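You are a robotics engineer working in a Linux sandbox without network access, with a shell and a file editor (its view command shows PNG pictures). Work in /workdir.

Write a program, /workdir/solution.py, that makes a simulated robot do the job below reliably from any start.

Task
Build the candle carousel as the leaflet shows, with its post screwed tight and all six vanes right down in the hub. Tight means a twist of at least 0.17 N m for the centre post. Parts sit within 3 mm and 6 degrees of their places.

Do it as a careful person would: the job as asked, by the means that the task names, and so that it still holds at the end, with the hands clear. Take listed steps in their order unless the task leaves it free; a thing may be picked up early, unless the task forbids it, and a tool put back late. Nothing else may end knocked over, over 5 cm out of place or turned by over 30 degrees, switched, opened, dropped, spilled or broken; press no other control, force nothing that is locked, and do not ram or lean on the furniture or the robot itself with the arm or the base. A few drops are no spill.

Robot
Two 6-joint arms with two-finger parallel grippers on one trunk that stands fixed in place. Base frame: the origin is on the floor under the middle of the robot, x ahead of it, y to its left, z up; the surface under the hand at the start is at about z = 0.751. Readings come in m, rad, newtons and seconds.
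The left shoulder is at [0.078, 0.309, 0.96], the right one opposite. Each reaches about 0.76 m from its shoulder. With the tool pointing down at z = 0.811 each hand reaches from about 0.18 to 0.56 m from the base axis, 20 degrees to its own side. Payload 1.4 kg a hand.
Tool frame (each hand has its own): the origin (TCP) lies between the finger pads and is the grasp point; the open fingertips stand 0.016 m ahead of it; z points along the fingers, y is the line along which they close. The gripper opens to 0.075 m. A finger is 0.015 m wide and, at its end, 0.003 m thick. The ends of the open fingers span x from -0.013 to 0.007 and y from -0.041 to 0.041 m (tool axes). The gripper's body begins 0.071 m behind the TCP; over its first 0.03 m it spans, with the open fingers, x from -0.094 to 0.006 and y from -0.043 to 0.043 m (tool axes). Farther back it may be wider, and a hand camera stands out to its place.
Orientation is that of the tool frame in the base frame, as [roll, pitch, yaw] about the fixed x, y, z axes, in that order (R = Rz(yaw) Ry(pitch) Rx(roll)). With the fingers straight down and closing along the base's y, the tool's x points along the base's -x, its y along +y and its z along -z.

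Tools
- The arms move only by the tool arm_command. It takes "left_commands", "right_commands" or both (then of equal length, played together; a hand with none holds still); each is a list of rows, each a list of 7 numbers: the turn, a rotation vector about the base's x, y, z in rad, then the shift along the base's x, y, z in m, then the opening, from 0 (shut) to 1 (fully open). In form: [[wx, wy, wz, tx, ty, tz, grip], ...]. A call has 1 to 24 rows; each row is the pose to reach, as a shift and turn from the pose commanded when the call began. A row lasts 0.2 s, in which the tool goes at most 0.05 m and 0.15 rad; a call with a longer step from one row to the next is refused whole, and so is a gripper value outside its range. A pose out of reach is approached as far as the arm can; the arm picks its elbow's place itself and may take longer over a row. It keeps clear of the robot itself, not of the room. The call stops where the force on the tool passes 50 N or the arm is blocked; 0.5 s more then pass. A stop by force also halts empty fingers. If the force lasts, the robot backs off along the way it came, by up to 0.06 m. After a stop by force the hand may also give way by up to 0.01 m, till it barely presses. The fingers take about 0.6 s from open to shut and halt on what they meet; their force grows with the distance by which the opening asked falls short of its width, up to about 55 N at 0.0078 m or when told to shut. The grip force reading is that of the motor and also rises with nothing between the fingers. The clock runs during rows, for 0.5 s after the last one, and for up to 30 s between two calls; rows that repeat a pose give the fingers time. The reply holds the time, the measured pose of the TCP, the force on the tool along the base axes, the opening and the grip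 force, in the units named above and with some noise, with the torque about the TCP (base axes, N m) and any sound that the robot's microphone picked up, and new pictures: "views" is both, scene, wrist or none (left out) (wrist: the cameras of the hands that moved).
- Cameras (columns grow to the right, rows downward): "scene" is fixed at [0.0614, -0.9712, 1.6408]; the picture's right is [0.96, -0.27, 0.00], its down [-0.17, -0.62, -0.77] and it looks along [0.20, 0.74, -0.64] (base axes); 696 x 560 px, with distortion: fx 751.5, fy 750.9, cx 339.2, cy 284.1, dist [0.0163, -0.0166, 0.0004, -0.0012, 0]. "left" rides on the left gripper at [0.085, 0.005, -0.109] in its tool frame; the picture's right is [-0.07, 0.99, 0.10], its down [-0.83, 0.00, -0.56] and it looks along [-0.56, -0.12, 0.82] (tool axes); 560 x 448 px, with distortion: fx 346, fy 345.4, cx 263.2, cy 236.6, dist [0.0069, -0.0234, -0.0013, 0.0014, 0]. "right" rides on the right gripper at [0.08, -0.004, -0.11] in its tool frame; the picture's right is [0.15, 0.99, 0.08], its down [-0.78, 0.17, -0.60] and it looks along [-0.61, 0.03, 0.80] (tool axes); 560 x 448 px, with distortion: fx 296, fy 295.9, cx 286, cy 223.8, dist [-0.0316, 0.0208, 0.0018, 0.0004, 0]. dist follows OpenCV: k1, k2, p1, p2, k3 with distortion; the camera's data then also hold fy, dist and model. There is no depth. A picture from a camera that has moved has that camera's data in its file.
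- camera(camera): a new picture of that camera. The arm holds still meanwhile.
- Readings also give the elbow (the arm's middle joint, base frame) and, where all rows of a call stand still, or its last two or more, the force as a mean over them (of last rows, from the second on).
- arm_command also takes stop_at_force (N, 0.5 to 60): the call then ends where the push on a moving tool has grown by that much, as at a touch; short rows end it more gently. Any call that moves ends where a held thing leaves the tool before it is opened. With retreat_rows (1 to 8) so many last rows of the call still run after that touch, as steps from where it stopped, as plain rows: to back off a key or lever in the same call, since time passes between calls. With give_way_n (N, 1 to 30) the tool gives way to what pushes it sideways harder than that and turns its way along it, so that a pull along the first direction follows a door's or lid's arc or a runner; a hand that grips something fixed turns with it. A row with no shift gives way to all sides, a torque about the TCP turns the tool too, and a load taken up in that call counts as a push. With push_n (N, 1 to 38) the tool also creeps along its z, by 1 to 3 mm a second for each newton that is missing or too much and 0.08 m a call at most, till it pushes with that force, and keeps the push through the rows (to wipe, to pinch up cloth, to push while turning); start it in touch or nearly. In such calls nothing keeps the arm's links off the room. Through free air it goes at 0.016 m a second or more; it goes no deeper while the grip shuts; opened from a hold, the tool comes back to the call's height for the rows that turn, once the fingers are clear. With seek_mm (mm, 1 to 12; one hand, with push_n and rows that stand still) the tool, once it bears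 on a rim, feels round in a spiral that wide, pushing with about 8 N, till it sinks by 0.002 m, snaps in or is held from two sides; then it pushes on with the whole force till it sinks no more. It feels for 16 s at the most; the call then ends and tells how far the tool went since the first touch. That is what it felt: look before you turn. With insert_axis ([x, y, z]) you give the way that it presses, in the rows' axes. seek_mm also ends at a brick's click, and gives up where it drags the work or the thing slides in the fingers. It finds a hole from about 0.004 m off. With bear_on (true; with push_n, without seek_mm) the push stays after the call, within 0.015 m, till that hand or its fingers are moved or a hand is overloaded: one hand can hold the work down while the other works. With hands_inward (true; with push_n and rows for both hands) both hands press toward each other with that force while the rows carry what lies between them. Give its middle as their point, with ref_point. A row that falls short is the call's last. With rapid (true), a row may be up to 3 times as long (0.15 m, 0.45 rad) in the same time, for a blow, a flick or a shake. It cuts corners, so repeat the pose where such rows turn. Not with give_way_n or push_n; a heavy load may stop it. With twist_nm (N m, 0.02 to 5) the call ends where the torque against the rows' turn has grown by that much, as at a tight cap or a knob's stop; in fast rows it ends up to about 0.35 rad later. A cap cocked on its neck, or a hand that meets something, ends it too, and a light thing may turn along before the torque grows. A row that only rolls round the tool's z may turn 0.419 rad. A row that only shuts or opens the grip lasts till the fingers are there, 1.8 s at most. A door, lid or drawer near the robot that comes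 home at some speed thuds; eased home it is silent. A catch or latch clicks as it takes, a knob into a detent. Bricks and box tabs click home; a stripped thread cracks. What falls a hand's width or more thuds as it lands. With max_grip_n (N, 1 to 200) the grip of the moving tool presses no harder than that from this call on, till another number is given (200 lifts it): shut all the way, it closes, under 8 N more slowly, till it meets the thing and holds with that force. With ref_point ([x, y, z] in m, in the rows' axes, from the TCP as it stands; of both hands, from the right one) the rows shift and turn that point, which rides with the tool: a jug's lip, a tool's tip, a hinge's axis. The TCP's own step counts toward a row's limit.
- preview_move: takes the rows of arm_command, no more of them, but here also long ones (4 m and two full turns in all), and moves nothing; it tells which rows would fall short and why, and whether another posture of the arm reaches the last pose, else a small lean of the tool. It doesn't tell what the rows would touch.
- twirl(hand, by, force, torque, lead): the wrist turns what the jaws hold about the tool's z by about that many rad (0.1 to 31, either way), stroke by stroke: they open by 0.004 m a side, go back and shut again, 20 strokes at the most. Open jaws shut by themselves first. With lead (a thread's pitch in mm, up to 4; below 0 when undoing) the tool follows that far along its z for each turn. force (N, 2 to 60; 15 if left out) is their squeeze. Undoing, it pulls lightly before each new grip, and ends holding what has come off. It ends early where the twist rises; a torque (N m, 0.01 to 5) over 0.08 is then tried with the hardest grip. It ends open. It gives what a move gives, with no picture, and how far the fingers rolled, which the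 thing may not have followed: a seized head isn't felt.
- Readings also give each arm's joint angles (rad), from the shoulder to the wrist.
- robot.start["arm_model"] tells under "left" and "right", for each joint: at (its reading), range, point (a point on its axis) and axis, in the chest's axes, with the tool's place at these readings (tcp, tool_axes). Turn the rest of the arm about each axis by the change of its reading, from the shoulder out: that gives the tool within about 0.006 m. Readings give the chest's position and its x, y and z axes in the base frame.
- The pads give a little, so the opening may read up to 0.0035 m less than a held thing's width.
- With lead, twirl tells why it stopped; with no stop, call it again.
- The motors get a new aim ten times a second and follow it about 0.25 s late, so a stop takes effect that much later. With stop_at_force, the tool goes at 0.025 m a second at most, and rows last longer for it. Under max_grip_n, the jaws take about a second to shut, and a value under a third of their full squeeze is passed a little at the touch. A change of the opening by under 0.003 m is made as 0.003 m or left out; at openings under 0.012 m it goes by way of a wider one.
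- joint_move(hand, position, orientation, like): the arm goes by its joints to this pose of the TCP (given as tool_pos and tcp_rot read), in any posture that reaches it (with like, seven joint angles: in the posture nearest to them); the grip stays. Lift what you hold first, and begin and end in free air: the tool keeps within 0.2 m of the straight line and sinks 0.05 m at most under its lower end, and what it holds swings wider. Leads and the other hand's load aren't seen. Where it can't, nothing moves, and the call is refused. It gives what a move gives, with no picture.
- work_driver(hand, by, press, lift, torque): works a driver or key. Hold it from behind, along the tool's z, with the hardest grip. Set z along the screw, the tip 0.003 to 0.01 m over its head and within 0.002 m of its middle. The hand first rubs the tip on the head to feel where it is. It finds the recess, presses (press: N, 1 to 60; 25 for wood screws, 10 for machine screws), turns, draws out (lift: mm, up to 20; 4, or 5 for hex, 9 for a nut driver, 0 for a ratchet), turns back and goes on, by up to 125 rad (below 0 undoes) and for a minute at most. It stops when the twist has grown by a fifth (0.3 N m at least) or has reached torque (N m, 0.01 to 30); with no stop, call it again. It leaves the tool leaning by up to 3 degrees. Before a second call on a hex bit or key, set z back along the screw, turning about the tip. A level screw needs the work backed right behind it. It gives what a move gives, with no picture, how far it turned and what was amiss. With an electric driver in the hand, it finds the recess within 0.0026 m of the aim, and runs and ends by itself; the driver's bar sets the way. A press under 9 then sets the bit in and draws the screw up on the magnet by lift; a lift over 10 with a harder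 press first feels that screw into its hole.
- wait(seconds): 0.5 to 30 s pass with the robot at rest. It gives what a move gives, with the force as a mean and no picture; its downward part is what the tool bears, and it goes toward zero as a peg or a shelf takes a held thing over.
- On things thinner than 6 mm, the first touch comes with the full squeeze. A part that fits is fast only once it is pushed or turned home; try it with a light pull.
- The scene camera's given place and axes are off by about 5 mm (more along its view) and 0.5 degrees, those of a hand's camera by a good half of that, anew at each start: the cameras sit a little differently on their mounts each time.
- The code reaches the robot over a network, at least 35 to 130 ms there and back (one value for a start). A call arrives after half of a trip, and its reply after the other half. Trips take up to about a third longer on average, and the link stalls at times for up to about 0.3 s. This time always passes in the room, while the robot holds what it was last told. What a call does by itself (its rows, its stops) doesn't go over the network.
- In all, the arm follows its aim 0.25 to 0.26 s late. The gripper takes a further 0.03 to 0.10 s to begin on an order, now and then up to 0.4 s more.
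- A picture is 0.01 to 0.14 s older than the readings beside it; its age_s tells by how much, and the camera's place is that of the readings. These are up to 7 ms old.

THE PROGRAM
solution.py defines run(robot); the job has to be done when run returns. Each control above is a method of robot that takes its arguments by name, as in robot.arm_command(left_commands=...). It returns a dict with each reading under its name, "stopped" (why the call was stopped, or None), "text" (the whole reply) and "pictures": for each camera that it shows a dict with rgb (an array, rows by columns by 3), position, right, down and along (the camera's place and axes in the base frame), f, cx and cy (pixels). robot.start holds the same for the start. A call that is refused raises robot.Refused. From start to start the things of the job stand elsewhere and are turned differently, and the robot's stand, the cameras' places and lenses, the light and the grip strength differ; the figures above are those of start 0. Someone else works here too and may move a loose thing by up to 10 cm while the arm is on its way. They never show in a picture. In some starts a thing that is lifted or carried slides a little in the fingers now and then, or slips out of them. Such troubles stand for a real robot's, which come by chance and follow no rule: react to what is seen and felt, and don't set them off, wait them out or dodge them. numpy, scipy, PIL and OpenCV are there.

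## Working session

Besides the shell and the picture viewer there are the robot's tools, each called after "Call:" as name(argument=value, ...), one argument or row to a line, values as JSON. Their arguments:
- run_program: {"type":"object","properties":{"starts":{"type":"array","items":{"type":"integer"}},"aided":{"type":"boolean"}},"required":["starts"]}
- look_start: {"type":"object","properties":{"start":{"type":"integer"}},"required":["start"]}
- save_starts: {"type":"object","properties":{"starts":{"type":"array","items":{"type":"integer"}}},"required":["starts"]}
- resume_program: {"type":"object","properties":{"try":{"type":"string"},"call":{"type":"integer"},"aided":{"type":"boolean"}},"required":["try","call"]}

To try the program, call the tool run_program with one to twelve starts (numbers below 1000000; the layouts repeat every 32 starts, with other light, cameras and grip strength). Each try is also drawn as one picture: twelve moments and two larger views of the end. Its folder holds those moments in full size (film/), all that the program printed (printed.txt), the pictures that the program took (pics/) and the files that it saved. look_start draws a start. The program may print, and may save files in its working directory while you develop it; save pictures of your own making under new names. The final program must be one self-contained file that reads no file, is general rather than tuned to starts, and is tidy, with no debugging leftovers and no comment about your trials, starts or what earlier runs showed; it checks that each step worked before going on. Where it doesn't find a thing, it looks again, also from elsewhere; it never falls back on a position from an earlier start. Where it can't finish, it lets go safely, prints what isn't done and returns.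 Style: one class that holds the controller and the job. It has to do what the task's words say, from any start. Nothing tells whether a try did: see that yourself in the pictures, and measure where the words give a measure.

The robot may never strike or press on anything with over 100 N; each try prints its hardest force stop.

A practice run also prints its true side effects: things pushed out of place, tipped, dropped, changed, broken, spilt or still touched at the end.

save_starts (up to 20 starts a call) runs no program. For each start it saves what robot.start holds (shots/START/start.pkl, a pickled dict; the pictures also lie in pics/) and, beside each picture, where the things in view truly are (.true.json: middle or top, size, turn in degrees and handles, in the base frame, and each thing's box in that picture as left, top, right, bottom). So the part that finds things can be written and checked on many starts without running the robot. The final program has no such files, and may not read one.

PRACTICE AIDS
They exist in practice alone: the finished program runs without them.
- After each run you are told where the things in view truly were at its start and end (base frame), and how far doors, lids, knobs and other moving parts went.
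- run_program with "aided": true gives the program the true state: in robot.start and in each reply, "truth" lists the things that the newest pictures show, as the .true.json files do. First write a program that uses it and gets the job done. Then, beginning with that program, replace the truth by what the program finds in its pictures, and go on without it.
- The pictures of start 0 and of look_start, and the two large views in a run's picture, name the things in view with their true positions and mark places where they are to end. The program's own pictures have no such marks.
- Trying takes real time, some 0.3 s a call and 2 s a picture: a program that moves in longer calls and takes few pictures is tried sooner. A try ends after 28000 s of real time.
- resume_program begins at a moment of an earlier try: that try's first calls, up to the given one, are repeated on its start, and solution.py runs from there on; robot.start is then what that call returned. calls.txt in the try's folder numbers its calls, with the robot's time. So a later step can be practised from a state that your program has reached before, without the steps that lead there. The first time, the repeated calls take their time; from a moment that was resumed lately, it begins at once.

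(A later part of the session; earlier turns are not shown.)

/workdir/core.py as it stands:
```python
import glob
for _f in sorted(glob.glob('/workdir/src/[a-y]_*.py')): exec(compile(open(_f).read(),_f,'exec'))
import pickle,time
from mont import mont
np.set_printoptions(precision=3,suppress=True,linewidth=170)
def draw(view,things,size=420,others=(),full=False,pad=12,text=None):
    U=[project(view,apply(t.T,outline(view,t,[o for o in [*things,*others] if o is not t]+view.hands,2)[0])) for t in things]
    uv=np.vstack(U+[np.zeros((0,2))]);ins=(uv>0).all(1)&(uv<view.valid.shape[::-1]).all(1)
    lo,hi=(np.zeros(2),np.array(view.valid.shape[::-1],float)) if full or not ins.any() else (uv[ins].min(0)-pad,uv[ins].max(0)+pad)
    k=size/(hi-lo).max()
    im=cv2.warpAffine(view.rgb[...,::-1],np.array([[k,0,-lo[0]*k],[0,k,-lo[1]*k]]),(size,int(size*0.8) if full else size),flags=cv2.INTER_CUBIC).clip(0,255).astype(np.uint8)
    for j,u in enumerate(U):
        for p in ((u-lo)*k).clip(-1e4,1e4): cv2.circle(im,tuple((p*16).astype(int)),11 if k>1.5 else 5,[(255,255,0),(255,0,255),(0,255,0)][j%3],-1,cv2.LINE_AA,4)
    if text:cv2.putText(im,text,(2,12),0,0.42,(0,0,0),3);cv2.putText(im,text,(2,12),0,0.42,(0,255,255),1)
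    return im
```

```bash
cd /workdir && ls && cat mk.sh && wc -l src/*.py dev.py core.py && cat src/a_geom.py src/b_shapes.py
```

```text
__pycache__
cal.pkl
core.py
dev.py
e1.py
e2.py
e3.py
f1.py
f2.py
f3.py
f4.py
f5.py
f6.py
f7.py
kin.py
mk.sh
mont.py
pics
runs
shots
solution.py
src
start0
top.py
tr.py
v
vis0.py
x1.py
xlib.py
#!/bin/sh
cd /workdir; cat src/[a-y]_*.py dev.py $1 > solution.py; python3 -m py_compile solution.py
  133 src/a_geom.py
   70 src/b_shapes.py
  226 src/c_vision.py
   71 src/d_room.py
  309 src/m_class.py
   50 dev.py
   15 core.py
  874 total
"""Builds the candle carousel: post, four candles, hub and six vanes, in the leaflet's order.

Every part is found by fitting its outline to the hand cameras' pictures. The arms first
calibrate themselves on the carousel's base; from then on all poses are true ones, in metres
in the robot's base frame. The parts' own measures are in millimetres at their smallest size.
"""
from types import SimpleNamespace as Record

import cv2
import numpy as np
from numpy.linalg import inv, norm
from scipy.optimize import least_squares
from scipy.spatial import ConvexHull
from scipy.spatial.transform import Rotation

DEG = np.pi / 180
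MM = 1e-3
X, Y, Z = np.eye(3)


# ---------------------------------------------------------------- poses

def pose(turn=(0, 0, 0), place=(0, 0, 0)):
    """4 x 4 poses from rotation vectors and places (one or many)."""
    turn, place = np.broadcast_arrays(np.asarray(turn, float), np.asarray(place, float))
    T = np.zeros(turn.shape[:-1] + (4, 4))
    T[..., :3, :3] = Rotation.from_rotvec(turn.reshape(-1, 3).copy()).as_matrix().reshape(turn.shape + (3,))
    T[..., :3, 3] = place
    T[..., 3, 3] = 1
    return T


def shift(by):
    return pose(place=by)


def frame(place, z, x):
    """The pose at this place with this z axis, its x axis as near to x as can be."""
    T = shift(place)
    T[:3, 2] = unit(z)
    T[:3, 1] = unit(np.cross(z, x))
    T[:3, 0] = np.cross(T[:3, 1], T[:3, 2])
    return T


def about(point, turn):
    """A turn about an axis through this point."""
    return pose(turn, point) @ shift(-np.asarray(point))


def twist(T):
    """Rotation vector and place of a pose, as six numbers."""
    return np.concatenate([Rotation.from_matrix(T[..., :3, :3]).as_rotvec(), T[..., :3, 3]], -1)


def between(A, B, parts):
    """Poses on the straight way from A to B."""
    parts = np.asarray(parts)[:, None]
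    T = pose(parts * twist(B @ inv(A))[:3]) @ A
    T[:, :3, 3] = A[:3, 3] + parts * (B[:3, 3] - A[:3, 3])
    return T


def apply(T, points):
    return np.asarray(points) @ T[:3, :3].T + T[:3, 3]


def unit(v):
    return v / np.maximum(norm(v, axis=-1, keepdims=True), 1e-12)


def heading(v):
    return np.arctan2(v[..., 1], v[..., 0])


def angle(a, b):
    return np.arccos(np.clip((unit(a) * unit(b)).sum(-1), -1, 1))


def wrap(a, period=2 * np.pi):
    return (a + period / 2) % period - period / 2


def grid(*axes):
    """All combinations of the values, one per row."""
    return np.stack(np.meshgrid(*axes, indexing="ij"), -1).reshape(-1, len(axes)).astype(float)


# ---------------------------------------------------------------- the arm

SHOULDER_OUT, UPPER_ARM, WRIST_LINK = 0.02, 0.264, 0.074
FOREARM, FOREARM_BEND = np.hypot(0.245, 0.06), np.arctan2(0.06, 0.245)
WRIST_TO_TCP = np.array([0.044, 0, 0.1663])
TOOL_AHEAD = pose(Y * np.pi / 2)
JOINT_LOW = np.array([-2.5, -1.53, 0.035, -1.535, -1.535, -2.059])
JOINT_HIGH = np.array([2.5, 2.05, 3.05, 1.535, 1.535, 2.059])
OPEN = 0.075


def forward(shoulder, q):
    """Tool pose, and the places of elbow, wrist pitch joint and wrist, for joint angles."""
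    q = np.asarray(q)[..., None]
    out = np.cos(q[..., 0, :]) * X + np.sin(q[..., 0, :]) * Y
    upper = q[..., 1, :]
    fore = upper + q[..., 2, :] - FOREARM_BEND
    last = upper + q[..., 2, :] + q[..., 3, :]
    elbow = shoulder + SHOULDER_OUT * out + UPPER_ARM * (np.sin(upper) * out + np.cos(upper) * Z)
    knuckle = elbow + FOREARM * (np.sin(fore) * out + np.cos(fore) * Z)
    wrist = knuckle + WRIST_LINK * (np.sin(last) * out + np.cos(last) * Z)
    T = (pose(q[..., 0, :] * Z, wrist) @ pose((last - np.pi / 2) * Y) @ pose(q[..., 4, :] * Z)
         @ pose(q[..., 5, :] * X) @ TOOL_AHEAD @ shift(WRIST_TO_TCP))
    return T, elbow, knuckle, wrist


def inverse(shoulder, T):
    """Joint angles for tool poses, and how far they stay from the arm's limits (below 0: out of reach)."""
    wrist = T[..., :3, 3] - T[..., :3, :3] @ WRIST_TO_TCP - shoulder
    swing = heading(wrist)
    R = pose(-swing[..., None] * Z) @ T @ TOOL_AHEAD.T
    pitch = np.arctan2(-R[..., 2, 0], R[..., 0, 0])
    side = np.arcsin(np.clip(R[..., 1, 0], -1, 1))
    roll = np.arctan2(-R[..., 1, 2], R[..., 1, 1])
    out = norm(wrist[..., :2], axis=-1) - SHOULDER_OUT - WRIST_LINK * np.cos(pitch)
    up = wrist[..., 2] + WRIST_LINK * np.sin(pitch)
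    stretch = (out ** 2 + up ** 2 - UPPER_ARM ** 2 - FOREARM ** 2) / (2 * UPPER_ARM * FOREARM)
    bend = np.arccos(np.clip(stretch, -1, 1))
    upper = np.arctan2(out, up) - np.arctan2(FOREARM * np.sin(bend), UPPER_ARM + FOREARM * np.cos(bend))
    elbow = bend + FOREARM_BEND
    q = np.stack([swing, upper, elbow, pitch + np.pi / 2 - upper - elbow, side, roll], -1)
    slack = np.minimum(q - JOINT_LOW, JOINT_HIGH - q).min(-1)
    return q, np.minimum(slack, 1.5 * (0.96 - stretch))


# ---------------------------------------------------------------- shapes

BASE_R, BASE_TOP, WASHER_TOP, STUD_TOP = 70, 14, 17.3, 31.2
CUP_TOP, CUP_R, CUP_BORE = 27.8, 9.77, 7.15
CUPS = 48.05 * unit(np.array([[1., 1, 0], [-1, 1, 0], [-1, -1, 0], [1, -1, 0]]))
POST_R, POST_TOP, PIN_TOP = 10.4, 118, 145.6
CANDLE_R, CANDLE_TOP = 6, 68
HUB_R, HUB_TOP, SLOT_R = 24, 24, 15.45
STEM_HALF, TAB_DEPTH, BLADE_END = 5.8, 22.8, 81.35


def ring(radius, z, centre=(0, 0), count=32):
    a = np.arange(count) * 2 * np.pi / count
    return np.c_[centre[0] + radius * np.cos(a), centre[1] + radius * np.sin(a), np.full(count, z)]


def lathe(*profile, centre=(0, 0), count=32):
    return np.vstack([ring(radius, z, centre, count) for radius, z in profile])


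def make_shape(pieces, marks=(), scale=MM):
    """A shape from convex pieces (corners, stuff) and flat marks on them (corners, stuff, sign).

    A mark's sign is 1 where the stuff lies inside it and -1 where it lies around it.
    """
    items = [Record(corners=c * scale, stuff=stuff, sign=1) for c, stuff in pieces]
    for item in items:
        item.planes = np.unique(ConvexHull(item.corners).equations.round(6), axis=0)
        item.centre = (item.corners.min(0) + item.corners.max(0)) / 2
        item.radius = norm(item.corners - item.centre, axis=1).max()
    return Record(pieces=items, marks=[Record(corners=c * scale, stuff=s, sign=g) for c, s, g in marks])


def part_shapes(scale):
    """The shapes of the carousel's parts at this scale (metres per nominal millimetre)."""
    cups = [(lathe((CUP_R, BASE_TOP), (CUP_R, CUP_TOP), centre=c), "brass") for c in CUPS]
    rims = [(ring(r, CUP_TOP, c), "brass", sign) for c in CUPS for r, sign in ((CUP_R, 1), (CUP_BORE, -1))]
    disc = lathe((BASE_R, 0), (BASE_R, 8.5), (65, 13.4), count=72)
    washer = lathe((12.55, BASE_TOP), (12.55, WASHER_TOP))
    post = [(lathe((12.8, 0), (12.8, 5.6), (6.6, 23.5)), "brown"),
            (lathe((6.6, 23.5), (6.4, 74)), "brown"),
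            (lathe((6.4, 74), (POST_R, 86), (POST_R, POST_TOP - 2.5), (8, POST_TOP)), "brown"),
            (lathe((1.5, POST_TOP), (1.5, PIN_TOP), count=8), None)]
    candle = lathe((CANDLE_R, 0), (CANDLE_R, CANDLE_TOP - 1), (CANDLE_R - 1, CANDLE_TOP), count=24)
    hub = lathe((HUB_R - .8, 0), (HUB_R, .8), (HUB_R, HUB_TOP - .8), (HUB_R - .8, HUB_TOP), count=60)
    slot = grid([SLOT_R - 5.25, SLOT_R + 5.25], [-2.33, 2.33], [HUB_TOP])
    slots = [(apply(pose(k * 60 * DEG * Z), slot), "red", -1) for k in range(6)]
    corner = np.linspace(104.6, 0, 7) * DEG
    half = np.vstack([[31.6, 10.27], np.c_[BLADE_END - 7.4 + 7.4 * np.cos(corner), 13.66 + 7.4 * np.sin(corner)]])
    blade = np.array([[x, y * side, z] for x, y in half for side in (-1, 1) for z in (-1, 1)])
    vane = [apply(pose(30 * DEG * X), blade), grid([-4.65, 36], [-1.9, 1.9], [-STEM_HALF, STEM_HALF]),
            grid([-4.65, 4.65], [-1.9, 1.9], [-TAB_DEPTH, STEM_HALF])]
    return {"base": make_shape([(disc, "blue"), (washer, "brass")] + cups, rims, scale),
            "post": make_shape(post, (), scale),
            "candle": make_shape([(candle, "red")], (), scale),
            "hub": make_shape([(hub, "red")], slots, scale),
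            "vane": make_shape([(corners, "pale") for corners in vane], (), scale)}


def gripper_shape(opening):
    """Fingers and body of a gripper, in its tool frame."""
    cuts = np.array([[[5.3, 0, 16], [5.3, 2.6, 16], [-6.7, 0, 16], [-6.7, 2.6, 16]],
                     [[4.8, 0, -11], [4.8, 8.4, -11], [-29.5, .5, -11], [-29.5, 8.4, -11]],
                     [[6.2, 3, -58], [6.2, 26.2, -58], [-80, 6.4, -58], [-80, 26.2, -58]]]) + Y * opening / MM / 2
    fingers = [(cuts[k:k + 2].reshape(-1, 3) * [1, side, 1], "dark") for k in (0, 1) for side in (-1, 1)]
    wide = max(45, opening / MM / 2 + 30)
    return make_shape(fingers + [(grid([-95, 9], [-wide, wide], [-92, -57]), None),
                                 (grid([-72, -16], [-28, 28], [-200, -92]), None)])
```

```bash
cd /workdir && cat src/c_vision.py src/d_room.py
```

```text
# ---------------------------------------------------------------- pictures

ROUGH = ((12, False), (8, False), (5, False), (3, False), (2, True), (1.5, True))
CLOSE = ROUGH[1:]
FINE = ROUGH[3:]


def step(x):
    return 0.5 + 0.5 * np.tanh(x / 2)


def colour_maps(rgb, white):
    """How much each pixel looks like each stuff, from 0 to 1."""
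    logs = np.log(cv2.GaussianBlur(rgb, (0, 0), 0.8) / white + 6)
    warm, yellow, light = logs[..., 0] - logs[..., 1], logs[..., 1] - logs[..., 2], logs.max(2)
    return {"red": step((warm - 0.55 - 0.5 * yellow) / 0.06),
            "blue": step((-yellow - 0.15) / 0.04),
            "brass": step((yellow - 0.4) / 0.08) * step((0.6 * yellow - warm) / 0.05),
            "brown": step((warm - 0.3) / 0.04) * step((yellow - 0.15) / 0.04),
            "pale": (step((yellow - 0.1) / 0.03) * step((warm + 0.04) / 0.03) * step((light - 4.5) / 0.1)
                     * step((0.8 * yellow + 0.04 - warm) / 0.03)),
            "dark": np.clip(5 - light, 0, 1.2)}


def camera_pose(picture):
    return frame(picture["position"], np.array(picture["along"]), np.array(picture["right"]))


def make_view(picture, white=np.ones(3, np.float32)):
    """A picture freed of its lens distortion, with its colour maps and its camera's pose."""
    focal = np.array([picture["f"], picture.get("fy", picture["f"])])
    centre = np.array([picture["cx"], picture["cy"]])
    K = np.array([[focal[0], 0, centre[0]], [0, focal[1], centre[1]], [0, 0, 1]])
    height, width = picture["rgb"].shape[:2]
    dist = np.array(picture.get("dist", np.zeros(5)), float)
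    u, v = cv2.initUndistortRectifyMap(K, dist, None, K, (width, height), cv2.CV_32FC1)
    rgb = cv2.remap(np.asarray(picture["rgb"], np.float32), u, v, cv2.INTER_CUBIC,
                    borderMode=cv2.BORDER_REPLICATE).clip(0, 255)
    valid = ((u > 1) & (u < width - 2) & (v > 1) & (v < height - 2)).astype(np.float32)
    return Record(rgb=rgb, valid=valid, focal=focal, centre=centre, T=camera_pose(picture),
                  maps=colour_maps(rgb, white), hands=[])


def project(view, points):
    p = apply(inv(view.T), points)
    return p[..., :2] / np.maximum(p[..., 2:], 0.005) * view.focal + view.centre


def rays(view, pixels):
    flat = (np.asarray(pixels) - view.centre) / view.focal
    return unit(np.concatenate([flat, np.ones_like(flat[..., :1])], -1)) @ view.T[:3, :3].T


def on_level(view, pixels, z):
    """Where the pixels' rays meet the height z."""
    ray = rays(view, pixels)
    return view.T[:3, 3] + ray * (z - view.T[2, 3]) / np.minimum(ray[..., 2:], -1e-3)


def sample(image, pixels):
    pixels = pixels.astype(np.float32)
    return cv2.remap(image, pixels[..., 0], pixels[..., 1], cv2.INTER_LINEAR)


def silhouette(view, things, stuff=False):
    """Mask of the things in the picture; with stuff, only where that stuff shows."""
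    mask = np.zeros(view.valid.shape, np.uint8)
    for thing in things:
        for piece in thing.shape.pieces:
            corners = apply(thing.T, piece.corners)
            if apply(inv(view.T), corners)[:, 2].max() > 0.01:
                hull = cv2.convexHull((project(view, corners).clip(-2e4, 2e4) * 16).astype(np.int32))
                cv2.fillConvexPoly(mask, hull, int(stuff in (False, piece.stuff)), shift=4)
    return mask


def first_hit(piece, eye, ends, swell=0.0):
    """How far along the ways from eye to ends (1: at the end) each enters the piece; inf where it misses."""
    way = ends - eye
    hit = np.full(len(way), np.inf)
    near = norm(np.cross(unit(way), piece.centre - eye), axis=1) < piece.radius + 2 * swell
    if near.any():
        slope = way[near] @ piece.planes[:, :3].T + 1e-15
        part = (swell - piece.planes[:, :3] @ eye - piece.planes[:, 3]) / slope
        enter, leave = np.where(slope < 0, part, 0).max(1), np.where(slope > 0, part, np.inf).min(1)
        hit[near] = np.where(enter < leave, enter, np.inf)
    return hit


def outline(view, thing, others, gap):
    """Points on the thing's visible edges (in its own frame), their picture normals and their items."""
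    items = thing.shape.pieces + thing.shape.marks
    points, normals, owner = [np.zeros((0, 3))], [np.zeros((0, 2))], [np.zeros(0, int)]
    for k, item in enumerate(items):
        if item.stuff is None:
            continue
        pixels = project(view, apply(thing.T, item.corners))
        a = cv2.convexHull(pixels.astype(np.float32), returnPoints=False)[:, 0]
        b = np.roll(a, -1)
        length = norm(pixels[b] - pixels[a], axis=1)
        along, ends = unit(pixels[b] - pixels[a]), np.cumsum(length)
        at = np.arange(gap / 2, min(ends[-1], 2500), gap)
        before, side, after = (np.searchsorted(ends, (at + d) % max(ends[-1], 1e-9)) for d in (-1.5, 0, 1.5))
        straight = (along[before] * along[after]).sum(1) > 0.7
        at, side = at[straight], side[straight]
        part = ((ends[side] - at) / length[side])[:, None]
        points.append(item.corners[a[side]] * part + item.corners[b[side]] * (1 - part))
        normals.append(along[side, ::-1] * [1, -1])
        owner.append(np.full(len(at), k))
    points, normals, owner = np.vstack(points), np.vstack(normals), np.concatenate(owner)
    camera = inv(thing.T) @ view.T
    eye = camera[:3, 3]
    far = norm(points - eye, axis=1)
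    beside = points + normals @ camera[:3, :2].T * (2 * far / view.focal[0])[:, None]
    keep = np.ones(len(points), bool)
    for k, piece in enumerate(thing.shape.pieces):
        alike = np.array([item.stuff == piece.stuff for item in items])[owner]
        covered = first_hit(piece, eye, points) < 1 - 0.4 * MM / far
        merged = first_hit(piece, eye, beside) < np.where(alike, np.inf, 1 - 4 * MM / far)
        keep &= (owner == k) | ~(covered | merged & (owner < len(thing.shape.pieces)))
    total = max(keep.sum(), 1)
    for other in others:
        into = inv(other.T) @ thing.T
        start, ends = apply(into, eye), apply(into, points)
        for piece in other.shape.pieces:
            keep &= first_hit(piece, start, ends, 0.8 * MM) > 1 - 2 * MM / far
    return points[keep], normals[keep], owner[keep], total


def find_edges(view, thing, others, reach, sharp):
    """Seeks each outline point's edge across the outline: by the stuff's colour map or, sharp, by any contrast."""
    points, normals, owner, total = outline(view, thing, others + view.hands, 2 if sharp else 3)
    if len(points) == 0:
        return Record(points=points, normals=normals, pixels=normals, weight=np.zeros(0), total=total)
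    items = thing.shape.pieces + thing.shape.marks
    pixels = project(view, apply(thing.T, points))
    offsets = np.arange(-reach - 3, reach + 3.01, 0.5)
    lines = pixels[:, None] + offsets[:, None] * normals[:, None]
    stuff = np.zeros(lines.shape[:2])
    for k in np.unique(owner):
        stuff[owner == k] = items[k].sign * sample(view.maps[items[k].stuff], lines[owner == k])
    count = len(offsets) - 12
    score = sum(stuff[:, 6 - j:6 - j + count] - stuff[:, 6 + j:6 + j + count] for j in (2, 4, 6)) / 3
    weight = np.clip((score.max(1) - 0.2) / 0.4, 0, 1)
    if sharp:
        rgb = sum(sample(view.rgb, lines + d * normals[:, None, ::-1] * [1, -1]) for d in (-1, 0, 1)) / 3
        score = norm(rgb[:, 8:-4] + rgb[:, 7:-5] - rgb[:, 5:-7] - rgb[:, 4:-8], axis=2) / 2
        weight = np.clip((score.max(1) - 6) / 25, 0, 1) * (0.3 + 0.7 * weight)
    offsets, row = offsets[6:-6], np.arange(len(points))
    best = (score * np.exp(-0.35 * (offsets / reach) ** 2)).argmax(1)
    for _ in range(2):
        best = best.clip(1, count - 2)
        best += np.stack([score[row, best + d] for d in (-1, 0, 1)]).argmax(0) - 1
    weight = weight * ((best > 0) & (best < count - 1))
    best = best.clip(1, count - 2)
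    left, top, right = (score[row, best + d] for d in (-1, 0, 1))
    offset = offsets[best] + 0.5 * np.clip(0.5 * (left - right) / np.minimum(left - 2 * top + right, -1e-6), -1, 1)
    seen = sample(view.valid, lines).min(1) > 0.99
    return Record(points=points[seen], normals=normals[seen], weight=weight[seen], total=total,
                  pixels=(pixels + offset[:, None] * normals)[seen])


def fit(views, things, others=(), passes=ROUGH, view_doubt=(0.4 * DEG, 1.5 * MM)):
    """Moves the things till their outlines lie on the pictures' edges.

    Each thing's doubt (six spreads in its own frame) ties it to the pose it came with. The first
    view counts as exact; the others' cameras may give by view_doubt. Sets each thing's match (the
    share of its visible outline that found an edge), seen (the share that is visible) and spread.
    """
    views = [Record(**vars(view)) for view in views]
    bodies = list(things) + views[1:]
    anchors = [body.T for body in bodies]
    ties = np.concatenate([thing.doubt for thing in things] + [np.repeat(view_doubt, 3)] * (len(views) - 1)) ** -2.0
    for reach, sharp in passes:
        found = [(i, j, find_edges(view, thing, [o for o in [*things, *others] if o is not thing], reach, sharp))
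                 for i, thing in enumerate(things) for j, view in enumerate(views)]
        for width in max(reach / 4, 0.5) * np.array([2, 1, 1]):
            H = np.diag(ties)
            g = ties * np.concatenate([twist(inv(body.T) @ anchor) for body, anchor in zip(bodies, anchors)])
            for i, j, edges in found:
                view = views[j]
                into = inv(view.T) @ things[i].T
                p = apply(into, edges.points)
                edges.miss = ((edges.pixels - p[:, :2] / p[:, 2:] * view.focal - view.centre) * edges.normals).sum(1)
                pull = edges.normals * view.focal / p[:, 2:]
                pull = np.c_[pull, -(pull * p[:, :2]).sum(1) / p[:, 2]]
                J = np.zeros((len(p), len(ties)))
                J[:, 6 * i:6 * i + 6] = np.c_[np.cross(edges.points, pull @ into[:3, :3]), pull @ into[:3, :3]]
                if j:
                    column = 6 * (len(things) + j - 1)
                    J[:, column:column + 6] = -np.c_[np.cross(p, pull), pull]
                weight = edges.weight / (width ** 2 + edges.miss ** 2) / 3
                H += J.T @ (J * weight[:, None])
                g += J.T @ (weight * edges.miss)
            for body, change in zip(bodies, np.linalg.solve(H, g).reshape(-1, 6)):
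                body.T = body.T @ pose(change[:3], change[3:])
    covariance = inv(H)
    for i, thing in enumerate(things):
        mine = [edges for k, _, edges in found if k == i]
        good = np.concatenate([(abs(edges.miss) < 1) & (edges.weight > 0.2) for edges in mine])
        thing.match = good.sum() / max(len(good), 12)
        thing.seen = max(len(edges.points) / edges.total for edges in mine)
        thing.spread = covariance[6 * i:6 * i + 6, 6 * i:6 * i + 6]
    return views


def slide_onto(view, thing, stuff, reach):
    """Moves the thing across the picture, by up to reach pixels, onto the best patch of its stuff."""
    inner = silhouette(view, [thing], stuff)
    outer = cv2.dilate(inner, np.ones((11, 11), np.uint8))
    x, y, w, h = cv2.boundingRect(outer)
    if w == 0:
        return
    evidence = (view.maps[stuff] - 0.5) * view.valid * (1 - silhouette(view, view.hands))
    evidence = np.pad(evidence.astype(np.float32), reach)[y:y + h + 2 * reach, x:x + w + 2 * reach]
    score = cv2.matchTemplate(evidence, (2.0 * inner - outer).astype(np.float32)[y:y + h, x:x + w], cv2.TM_CCORR)
    middle = np.array([x + w / 2, y + h / 2])
    old, new = rays(view, [middle, middle + cv2.minMaxLoc(score)[3] - reach])
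    thing.T = about(view.T[:3, 3], np.cross(old, new)) @ thing.T


def doubt(lean, turn, across, along=None):
    """Spreads of a pose in its own frame, from degrees and millimetres; turn and along are about its z."""
    return np.array([lean * DEG, lean * DEG, turn * DEG, across * MM, across * MM, (along or across) * MM])


# ---------------------------------------------------------------- clearance

def block(low, high, round_=0.0, T=np.eye(4), scale=1.0):
    """A box between two corners in the frame T, its upright edges rounded."""
    low, high = np.array(low) * scale, np.array(high) * scale
    return Record(T=T @ shift((low + high) / 2), half=(high - low) / 2, round=round_ * scale)


def column(radius, low, high, centre=(0, 0), scale=1.0):
    x, y = centre[:2]
    return block((x - radius, y - radius, low), (x + radius, y + radius, high), radius, scale=scale)


def part_blocks(scale):
    """The parts as obstacles."""
    return {"base": [column(BASE_R, 0, BASE_TOP, scale=scale), column(3, 0, STUD_TOP, scale=scale)]
            + [column(CUP_R, 0, CUP_TOP, cup, scale) for cup in CUPS],
            "post": [column(11, 0, POST_TOP, scale=scale), column(2, 0, PIN_TOP, scale=scale)],
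            "candle": [column(CANDLE_R, 0, CANDLE_TOP + 5, scale=scale)],
            "hub": [column(HUB_R, 0, HUB_TOP, scale=scale)],
            "vane": [block((-5, -2, -STEM_HALF), (36, 2, STEM_HALF), scale=scale),
                     block((-5, -2, -TAB_DEPTH), (5, 2, 0), scale=scale),
                     block((31, -15, -1), (55, 15, 1), T=pose(30 * DEG * X), scale=scale),
                     block((50, -21, -1), (BLADE_END, 21, 1), 7, pose(30 * DEG * X), scale)]}


def placed(blocks, T):
    return [Record(T=T @ b.T, half=b.half, round=b.round) for b in blocks]


def distance(blocks, points, far=0.06):
    """Distance of each point from the nearest block, up to far."""
    flat = points.reshape(-1, 3)
    columns = np.ascontiguousarray(flat.T)
    result = np.full(len(flat), far)
    for b in blocks:
        span = abs(b.T[:3, :3]) @ b.half + far
        near = np.flatnonzero(abs(columns[2] - b.T[2, 3]) < span[2])
        for axis in (1, 0):
            near = near[abs(columns[axis, near] - b.T[axis, 3]) < span[axis]]
        p = abs((flat[near] - b.T[:3, 3]) @ b.T[:3, :3]) - b.half + [b.round, b.round, 0]
        side = np.hypot(*np.maximum(p[:, :2], 0).T) + np.minimum(np.maximum(p[:, 0], p[:, 1]), 0) - b.round
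        d = np.hypot(np.maximum(side, 0), np.maximum(p[:, 2], 0)) + np.minimum(np.maximum(side, p[:, 2]), 0)
        result[near] = np.minimum(result[near], d)
    return result.reshape(points.shape[:-1])


def block_dots(blocks):
    """Points that fill the blocks, about a centimetre apart."""
    dots = []
    for b in blocks:
        p = grid(*[np.linspace(-h, h, int(h / 0.006) + 2) for h in b.half])
        core = p[:, :2].clip(b.round - b.half[:2], b.half[:2] - b.round)
        p[:, :2] = core + unit(p[:, :2] - core) * np.minimum(norm(p[:, :2] - core, axis=1), b.round)[:, None]
        dots.append(apply(b.T, p))
    return np.vstack(dots)


def hand_balls(opening, camera):
    """Gripper and camera as balls (x, y, z, radius) in the tool frame."""
    cuts = ((16, -6.7, 2.8, 2), (8, -13.5, 4.4, 3), (0, -20, 6, 4), (-11, -29.5, 8.4, 4),
            (-25, -44, 14, 5), (-40, -64, 20, 6), (-55, -94, 26, 7))
    fingers = [[x, side * (opening / MM / 2 + y), z, 0] for z, back, thick, count in cuts
               for x in np.linspace(back, 5.5, count) for y in (0, thick) for side in (-1, 1)]
    body = [[x, y, -77, 16] for x in (-82, -56, -31, -6) for y in (-30, 0, 30)]
    body += [[-44, 0, z, 32] for z in (-110, -140, -170)]
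    lens = apply(camera, [0, 0, -0.014])
    rod = np.c_[np.linspace([-0.016, 0, -0.12], lens, 7), [0.007] * 6 + [0.021]]
    return np.vstack([np.array(fingers + body) * MM, rod])
```

```bash
cd /workdir && cat src/m_class.py
```

```text
# ---------------------------------------------------------------- the controller and the job

TABLE_GUESS = 0.751
HAND_DOWN = pose(np.pi * Y)
DITHER = 0.012 * np.array([1, 1, -1, 1, 1, 1])


def hand_turn(yaw, pitch=0.0, roll=0.0):
    """Tool orientations: fingers down, camera looking toward yaw, then leaned ahead and sideways."""
    yaw, pitch, roll = (np.asarray(a, float)[..., None] for a in (yaw, pitch, roll))
    return pose(yaw * Z) @ pose(roll * X) @ pose(-pitch * Y) @ HAND_DOWN


class Carousel:
    """Drives the two arms and builds the carousel."""

    def __init__(self, robot):
        self.robot = robot
        self.reply = robot.start
        self.left, self.right = self.arms = [self.make_arm(side) for side in ("left", "right")]
        self.table = TABLE_GUESS
        self.things = []
        self.fixtures = []
        self.base = None
        self.set_scale(1.06 * MM)

    def make_arm(self, side):
        start = self.robot.start
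        axis, hinge = np.array(start["arm_model"][side]["point"][:2])
        arm = Record(side=side, shoulder=np.r_[axis[:2], hinge[2]] + start["chest position"], offsets=np.zeros(6),
                     sag=0.0, opening=OPEN, load=None, white=np.ones(3, np.float32))
        arm.command = self.read_pose(arm)
        arm.told_mount = arm.mount = inv(arm.command) @ camera_pose(start["pictures"][side])
        return arm

    def set_scale(self, scale):
        self.scale, self.shapes, self.blocks = scale, part_shapes(scale), part_blocks(scale)

    def make_thing(self, kind, T):
        return Record(kind=kind, shape=self.shapes[kind], T=T, doubt=doubt(5, 20, 10), match=0.0, seen=0.0)

    def spot(self, thing, point):
        """Where a point of a part, in its nominal millimetres, lies."""
        return apply(thing.T, np.asarray(point) * self.scale)

    def other(self, arm):
        return self.right if arm is self.left else self.left

    # ------------------------------------------------------------ readings

    def read_pose(self, arm):
        turn = Rotation.from_euler("xyz", self.reply[arm.side + "_tcp_rot"]).as_rotvec()
        return pose(turn, self.reply[arm.side + "_tool_pos"])

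    def width(self, arm):
        return max(self.reply[arm.side + "_width"], 0.0)

    @staticmethod
    def joint_errors(arm, q):
        """True less read joint angles: fixed offsets, and a sag that grows with each joint's lever."""
        _, elbow, knuckle, wrist = forward(arm.shoulder, q)
        elbow, knuckle, wrist = (norm((p - arm.shoulder)[..., :2], axis=-1) for p in (elbow, knuckle, wrist))
        levers = np.stack([0 * wrist, wrist, wrist - elbow, wrist - knuckle, 0 * wrist, 0 * wrist], -1)
        return arm.offsets + arm.sag * levers

    def true_pose(self, arm, told):
        q = inverse(arm.shoulder, told)[0]
        return forward(arm.shoulder, q + self.joint_errors(arm, q))[0]

    def joints(self, arm, T):
        """The joint readings that put the tool truly at T, and their slack."""
        q = inverse(arm.shoulder, T)[0]
        reached = norm(forward(arm.shoulder, q)[0][..., :3, 3] - T[..., :3, 3], axis=-1) < 1e-4
        q = q - self.joint_errors(arm, q - arm.offsets)
        slack = np.minimum(np.minimum(q - JOINT_LOW, JOINT_HIGH - q).min(-1), (q[..., 2] - 0.5) / 2)
        return q, np.where(reached, slack, -1.0)

    def tool(self, arm):
        return self.true_pose(arm, self.read_pose(arm))

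    def aim(self, arm):
        return self.true_pose(arm, arm.command)

    # ------------------------------------------------------------ moving

    def play(self, arm, joint_rows, openings=None, **options):
        """Sends joint angles as rows; tells whether they all ran."""
        poses = forward(arm.shoulder, joint_rows)[0]
        openings = np.broadcast_to(arm.opening if openings is None else openings, len(poses))
        while len(poses):
            turns = twist(poses @ inv(arm.command))[:, :3]
            count = min(24, np.argmax(np.r_[norm(turns, axis=1) > 2.8, True]))
            rows = np.c_[turns, poses[:, :3, 3] - arm.command[:3, 3], np.clip(openings / OPEN, 0, 1)][:count]
            self.reply = self.robot.arm_command(**{arm.side + "_commands": rows.tolist()}, **options)
            arm.command = self.read_pose(arm) if self.reply["stopped"] else poses[count - 1]
            arm.opening = openings[count - 1]
            if arm.load:
                arm.load.T = self.tool(arm) @ arm.hold
            if self.reply["stopped"]:
                return False
            poses, openings = poses[count:], openings[count:]
        return True

    def follow(self, arm, poses, shake=0.0, **options):
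        """Leads the tool through true poses; shake dithers the joints so that their friction doesn't hold them."""
        q, slack = self.joints(arm, np.asarray(poses))
        if slack.min() < -0.02:
            raise RuntimeError(f"the {arm.side} arm can't reach where it has to go")
        signs = (-1.0) ** np.arange(len(q)) * shake
        return self.play(arm, q + signs[:, None] * DITHER, **options)

    def glide(self, arm, goal, pace=0.012, rest=0, **options):
        """Goes straight to the goal, by pace metres a row, and stays there for rest rows."""
        start = self.aim(arm)
        way = max(norm(goal[:3, 3] - start[:3, 3]) / pace, norm(twist(goal @ inv(start))[:3]) / min(0.12, 10 * pace))
        count = int(way) + 1
        return self.follow(arm, between(start, goal, np.arange(1, count + rest + 1).clip(0, count) / count), **options)

    def settle(self, arm, goal, rows=20):
        """Comes to rest exactly at a goal close by, under a dither that dies away."""
        parts = np.arange(1, rows + 3)
        return self.follow(arm, between(self.aim(arm), goal, (parts / 4).clip(0, 1)),
                           shake=(1 - (parts - 1) / rows).clip(0, 1))

    def grip(self, arm, opening, force=None):
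        options = {"max_grip_n": force} if force else {}
        self.play(arm, [inverse(arm.shoulder, arm.command)[0]] * 3, opening, **options)
        return self.width(arm)

    def arm_balls(self, arm, q, opening=None, loaded=True):
        """The arm, with what it holds, as balls at true joint angles: their places and radii."""
        T, elbow, knuckle, wrist = forward(arm.shoulder, q)
        balls = hand_balls(max(arm.opening, self.width(arm)) if opening is None else opening, arm.mount)
        if arm.load and loaded:
            dots = apply(arm.hold, block_dots(self.blocks[arm.load.kind]))
            balls = np.vstack([balls, np.c_[dots, np.zeros(len(dots))]])
        hand = balls[:, :3] @ np.swapaxes(T[:, :3, :3], 1, 2) + T[:, None, :3, 3]
        across = np.c_[-np.sin(q[:, 0]), np.cos(q[:, 0]), 0 * q[:, 0]]
        motor = wrist + 0.055 * unit(np.cross(wrist - knuckle, across))
        links = np.stack([motor, (wrist + knuckle) / 2, *np.linspace(knuckle, elbow, 6)], 1)
        return np.concatenate([hand, links], 1), np.r_[balls[:, 3], [0.04] * 8]

    def obstacles(self, arm, skip=()):
        other = self.other(arm)
        blocks = [block((0.12, -2, 0), (2, 2, self.table)), column(0.06, 0, 2), *self.fixtures]
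        for thing in self.things:
            if not any(thing is t for t in (arm.load, *skip)):
                blocks += placed(self.blocks[thing.kind], thing.T)
        wide = self.width(other) / 2
        blocks += placed([block((-.03, -wide - .009, -.02), (.006, wide + .009, .016)),
                          block((-.095, -wide - .028, -.092), (.008, wide + .028, -.02)),
                          block((-.08, -.045, -.2), (0, .045, -.06)), block((0, -.025, -.145), (.115, .025, -.098))],
                         self.tool(other))
        places, radii = self.arm_balls(other, inverse(other.shoulder, self.tool(other))[0][None])
        return blocks + [column(r, p[2] - r, p[2] + r, p) for p, r in zip(places[0, -8:], radii[-8:] + 0.01)]

    def clearance(self, arm, poses, opening=None, skip=(), loaded=True, blocks=None):
        """How far the arm stays from everything at each of these tool poses (up to 0.04 m)."""
        if len(poses) == 0:
            return np.zeros(0)
        places, radii = self.arm_balls(arm, inverse(arm.shoulder, poses)[0], opening, loaded)
        blocks = self.obstacles(arm, skip) if blocks is None else blocks
        thin = radii == 0
        return np.minimum(distance(blocks, places[:, thin], 0.04).min(1),
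                          (distance(blocks, places[:, ~thin], 0.08) - radii[~thin]).min(1))

    def travel(self, arm, goal, opening=None):
        """Goes to the goal by the shortest of some ways that keep well clear of everything."""
        start = self.aim(arm)
        q0, q1 = self.joints(arm, np.array([start, goal]))[0]
        ups = [[q] + [self.raised(arm, T, up) for up in (0.05, 0.11, 0.19)] for q, T in ((q0, start), (q1, goal))]
        tucked = [np.r_[q[0], -0.15, 1.65, 1.1, 0, q[5]] for q in (q0, q1)]
        routes = [[q0, a, b, q1] for a in ups[0] for b in ups[1]]
        routes += [[q0, ups[0][k], *tucked, ups[1][k], q1] for k in range(4)]
        routes += [[q0, ups[0][k], via, ups[1][k], q1] for k in range(4) for via in (*tucked, np.mean(tucked, 0))]
        wide = max(arm.opening, self.width(arm), opening or 0)
        blocks, best = self.obstacles(arm), None
        for rows in sorted((self.spaced(arm, route) for route in routes), key=len):
            fine = np.linspace(np.vstack([q0, rows[:-1]]), rows, 3, endpoint=False, axis=1).reshape(-1, 6)
            fine = np.vstack([fine, q1])
            poses = forward(arm.shoulder, fine + self.joint_errors(arm, fine))[0]
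            room = self.clearance(arm, poses, wide, blocks=blocks)
            gone = np.arange(len(room)) * 0.0015
            wanted = np.minimum(0.025, np.minimum(room[0] + gone, room[-1] + gone[::-1]) - 0.003)
            lack = (wanted - room).max()
            if best is None or lack < best[0]:
                best = lack, rows, room.min() - min(room[0] - 0.003, room[-1] - 0.003, 0.004)
            if lack <= 0:
                break
        if best[2] < 0:
            raise RuntimeError(f"no clear way for the {arm.side} arm")
        if not self.play(arm, np.vstack([best[1], q1]), opening):
            raise RuntimeError(f"the {arm.side} arm was stopped on its way")

    def raised(self, arm, T, up):
        """Joint angles for a pose above T, drawn toward the shoulder as far as the reach demands."""
        inward = unit((arm.shoulder - T[:3, 3]) * [1, 1, 0])
        back, lean = grid(np.arange(0, 0.21, 0.02), np.arange(0, 0.7, 0.15)).T
        poses = pose(lean[:, None] * np.cross(Z, inward)) @ T
        poses[:, :3, 3] = T[:3, 3] + up * Z + back[:, None] * inward
        q, slack = self.joints(arm, poses)
        return q[np.argmin(back + 0.2 * lean + 9 * (slack < 0.02))].clip(JOINT_LOW + 0.02, JOINT_HIGH - 0.02)

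    @staticmethod
    def spaced(arm, route):
        """Rows along a route of joint angles, each no longer than the robot takes."""
        dense = np.vstack([np.linspace(a, b, 12) for a, b in zip(route, route[1:])])
        T = forward(arm.shoulder, dense)[0]
        steps = twist(inv(T[:-1]) @ T[1:])
        gone = np.r_[0, np.cumsum(np.maximum(norm(steps[:, :3], axis=1) / 0.13, norm(steps[:, 3:], axis=1) / 0.035))]
        at = np.linspace(0, gone[-1], int(gone[-1]) + 2)[1:]
        return np.stack([np.interp(at, gone, column_) for column_ in dense.T], 1)

    def park(self, arm):
        outward = np.sign(arm.shoulder[1]) * 0.45
        self.travel(arm, forward(arm.shoulder, [outward, -0.1, 1.75, 1.2, 0, 0])[0])

    # ------------------------------------------------------------ looking

    def look(self, arm):
        """A new picture from the hand's camera, with its true pose and the grippers that may hide things."""
        view = make_view(self.robot.camera(camera=arm.side)["pictures"][arm.side], arm.white)
        view.arm, view.told, view.opening = arm, view.T @ inv(arm.told_mount), self.width(arm)
        other = self.other(arm)
        view.hands = [Record(shape=gripper_shape(view.opening)),
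                      Record(shape=gripper_shape(self.width(other)), T=self.tool(other))]
        self.place_view(view)
        if arm.load:
            arm.load.T = view.tool @ arm.hold
        return view

    def place_view(self, view):
        view.tool = view.hands[0].T = self.true_pose(view.arm, view.told)
        view.T = view.tool @ view.arm.mount

    def viewpoints(self, arm, target, ranges, gaze=20 * DEG):
        """Reachable, clear tool poses from which the camera sees the target ahead of the fingers."""
        yaw, ahead, aside, far = grid(np.arange(-105, 106, 15) * DEG, np.arange(-15, 50, 15) * DEG,
                                      np.arange(-30, 31, 15) * DEG, ranges).T
        poses = hand_turn(heading(target - arm.shoulder), ahead, aside) @ pose(yaw[:, None] * Z)
        seen_at = arm.mount[:3, 3] + far[:, None] * [-np.sin(gaze), 0, np.cos(gaze)]
        poses = shift(target) @ poses @ shift(-seen_at)
        poses = poses[self.joints(arm, poses)[1] > 0.08]
        return poses[self.clearance(arm, poses, OPEN) > 0.02]

    def find_fingers(self, arm, views):
        """Corrects the camera's place on the hand, and its white balance, by the look of the open fingers."""
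        places, greys = [], []
        for view in views:
            fingers = Record(shape=view.hands[0].shape, T=view.tool, doubt=doubt(0.06, 0.06, 3))
            fit([Record(**{**vars(view), "hands": []})], [fingers])
            places.append(twist(inv(fingers.T) @ view.tool))
            inside = cv2.erode(silhouette(view, [fingers], "dark"), np.ones((9, 9), np.uint8))
            greys.append(np.median(view.rgb[inside > 0], axis=0))
        arm.mount = pose(*np.median(places, axis=0).reshape(2, 3)) @ arm.mount
        grey = np.mean(greys, axis=0)
        arm.white = (grey / grey.mean()).astype(np.float32)

    def calibrate(self, sights):
        """Finds the joints' errors, the parts' size and the base's pose that explain all sights of the base."""
        mounts = [arm.mount for arm in self.arms]
        start = self.base.T
        spreads = np.r_[np.array([.7, 1, 1.5, 2.5, 2, 3]) * DEG, 0.015, [0.25 * DEG] * 3, [0.7 * MM] * 3]

        def misses(x):
            for arm, mount, values in zip(self.arms, mounts, x[5:].reshape(2, -1) * spreads):
                arm.offsets, arm.sag = values[:6], 0.015 + values[6]
                arm.mount = pose(values[7:10], values[10:]) @ mount
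            self.base.T = pose((heading(start[:3, 0]) + x[0]) * Z, start[:3, 3] + x[1:4])
            result = [x[5:]]
            for view, seen, spread in sights:
                self.place_view(view)
                seen = seen.copy()
                seen[:3, 3] *= 1 + x[4]
                miss = twist(inv(view.T @ seen) @ self.base.T)
                miss[2] = wrap(miss[2], np.pi / 2)
                result.append(np.linalg.solve(np.linalg.cholesky(2 * spread + np.diag(doubt(.2, .2, .7) ** 2)), miss))
            return np.concatenate(result)

        x = least_squares(misses, np.zeros(5 + 2 * len(spreads)), x_scale="jac", loss="soft_l1", f_scale=2.5).x
        left_over = misses(x)
        self.set_scale(self.scale * (1 + x[4]))
        self.base.shape, self.table = self.shapes["base"], self.base.T[2, 3]
        return np.sqrt(np.mean(left_over ** 2))

    def sight_base(self, arm, count=7):
        """Looks at the base from postures as different as can be; returns the views and the base's pose in each."""
        poses = self.viewpoints(arm, self.base.T[:3, 3], [0.26, 0.31, 0.36])
        q = self.joints(arm, poses)[0] * [3, 1.5, 1, 1.5, 2, 0.7]
        chosen = [int(np.argmin(norm(q - q.mean(0), axis=1)))]
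        while len(chosen) < count:
            chosen.append(int(np.argmax(norm(q[:, None] - q[chosen], axis=2).min(1))))
        views = []
        for k in sorted(chosen, key=lambda k: q[k, 5]):
            self.travel(arm, poses[k], OPEN)
            views.append(self.look(arm))
        self.find_fingers(arm, views)
        sights = []
        for view in views:
            view.maps = colour_maps(view.rgb, arm.white)
            self.place_view(view)
            base = self.make_thing("base", self.base.T)
            base.doubt = doubt(6, 6, 30)
            slide_onto(view, base, "blue", 60)
            fit([view], [base], passes=ROUGH[:1] + ROUGH)
            if base.match > 0.5:
                sights.append((view, inv(view.T) @ base.T, base.spread))
        return sights
```

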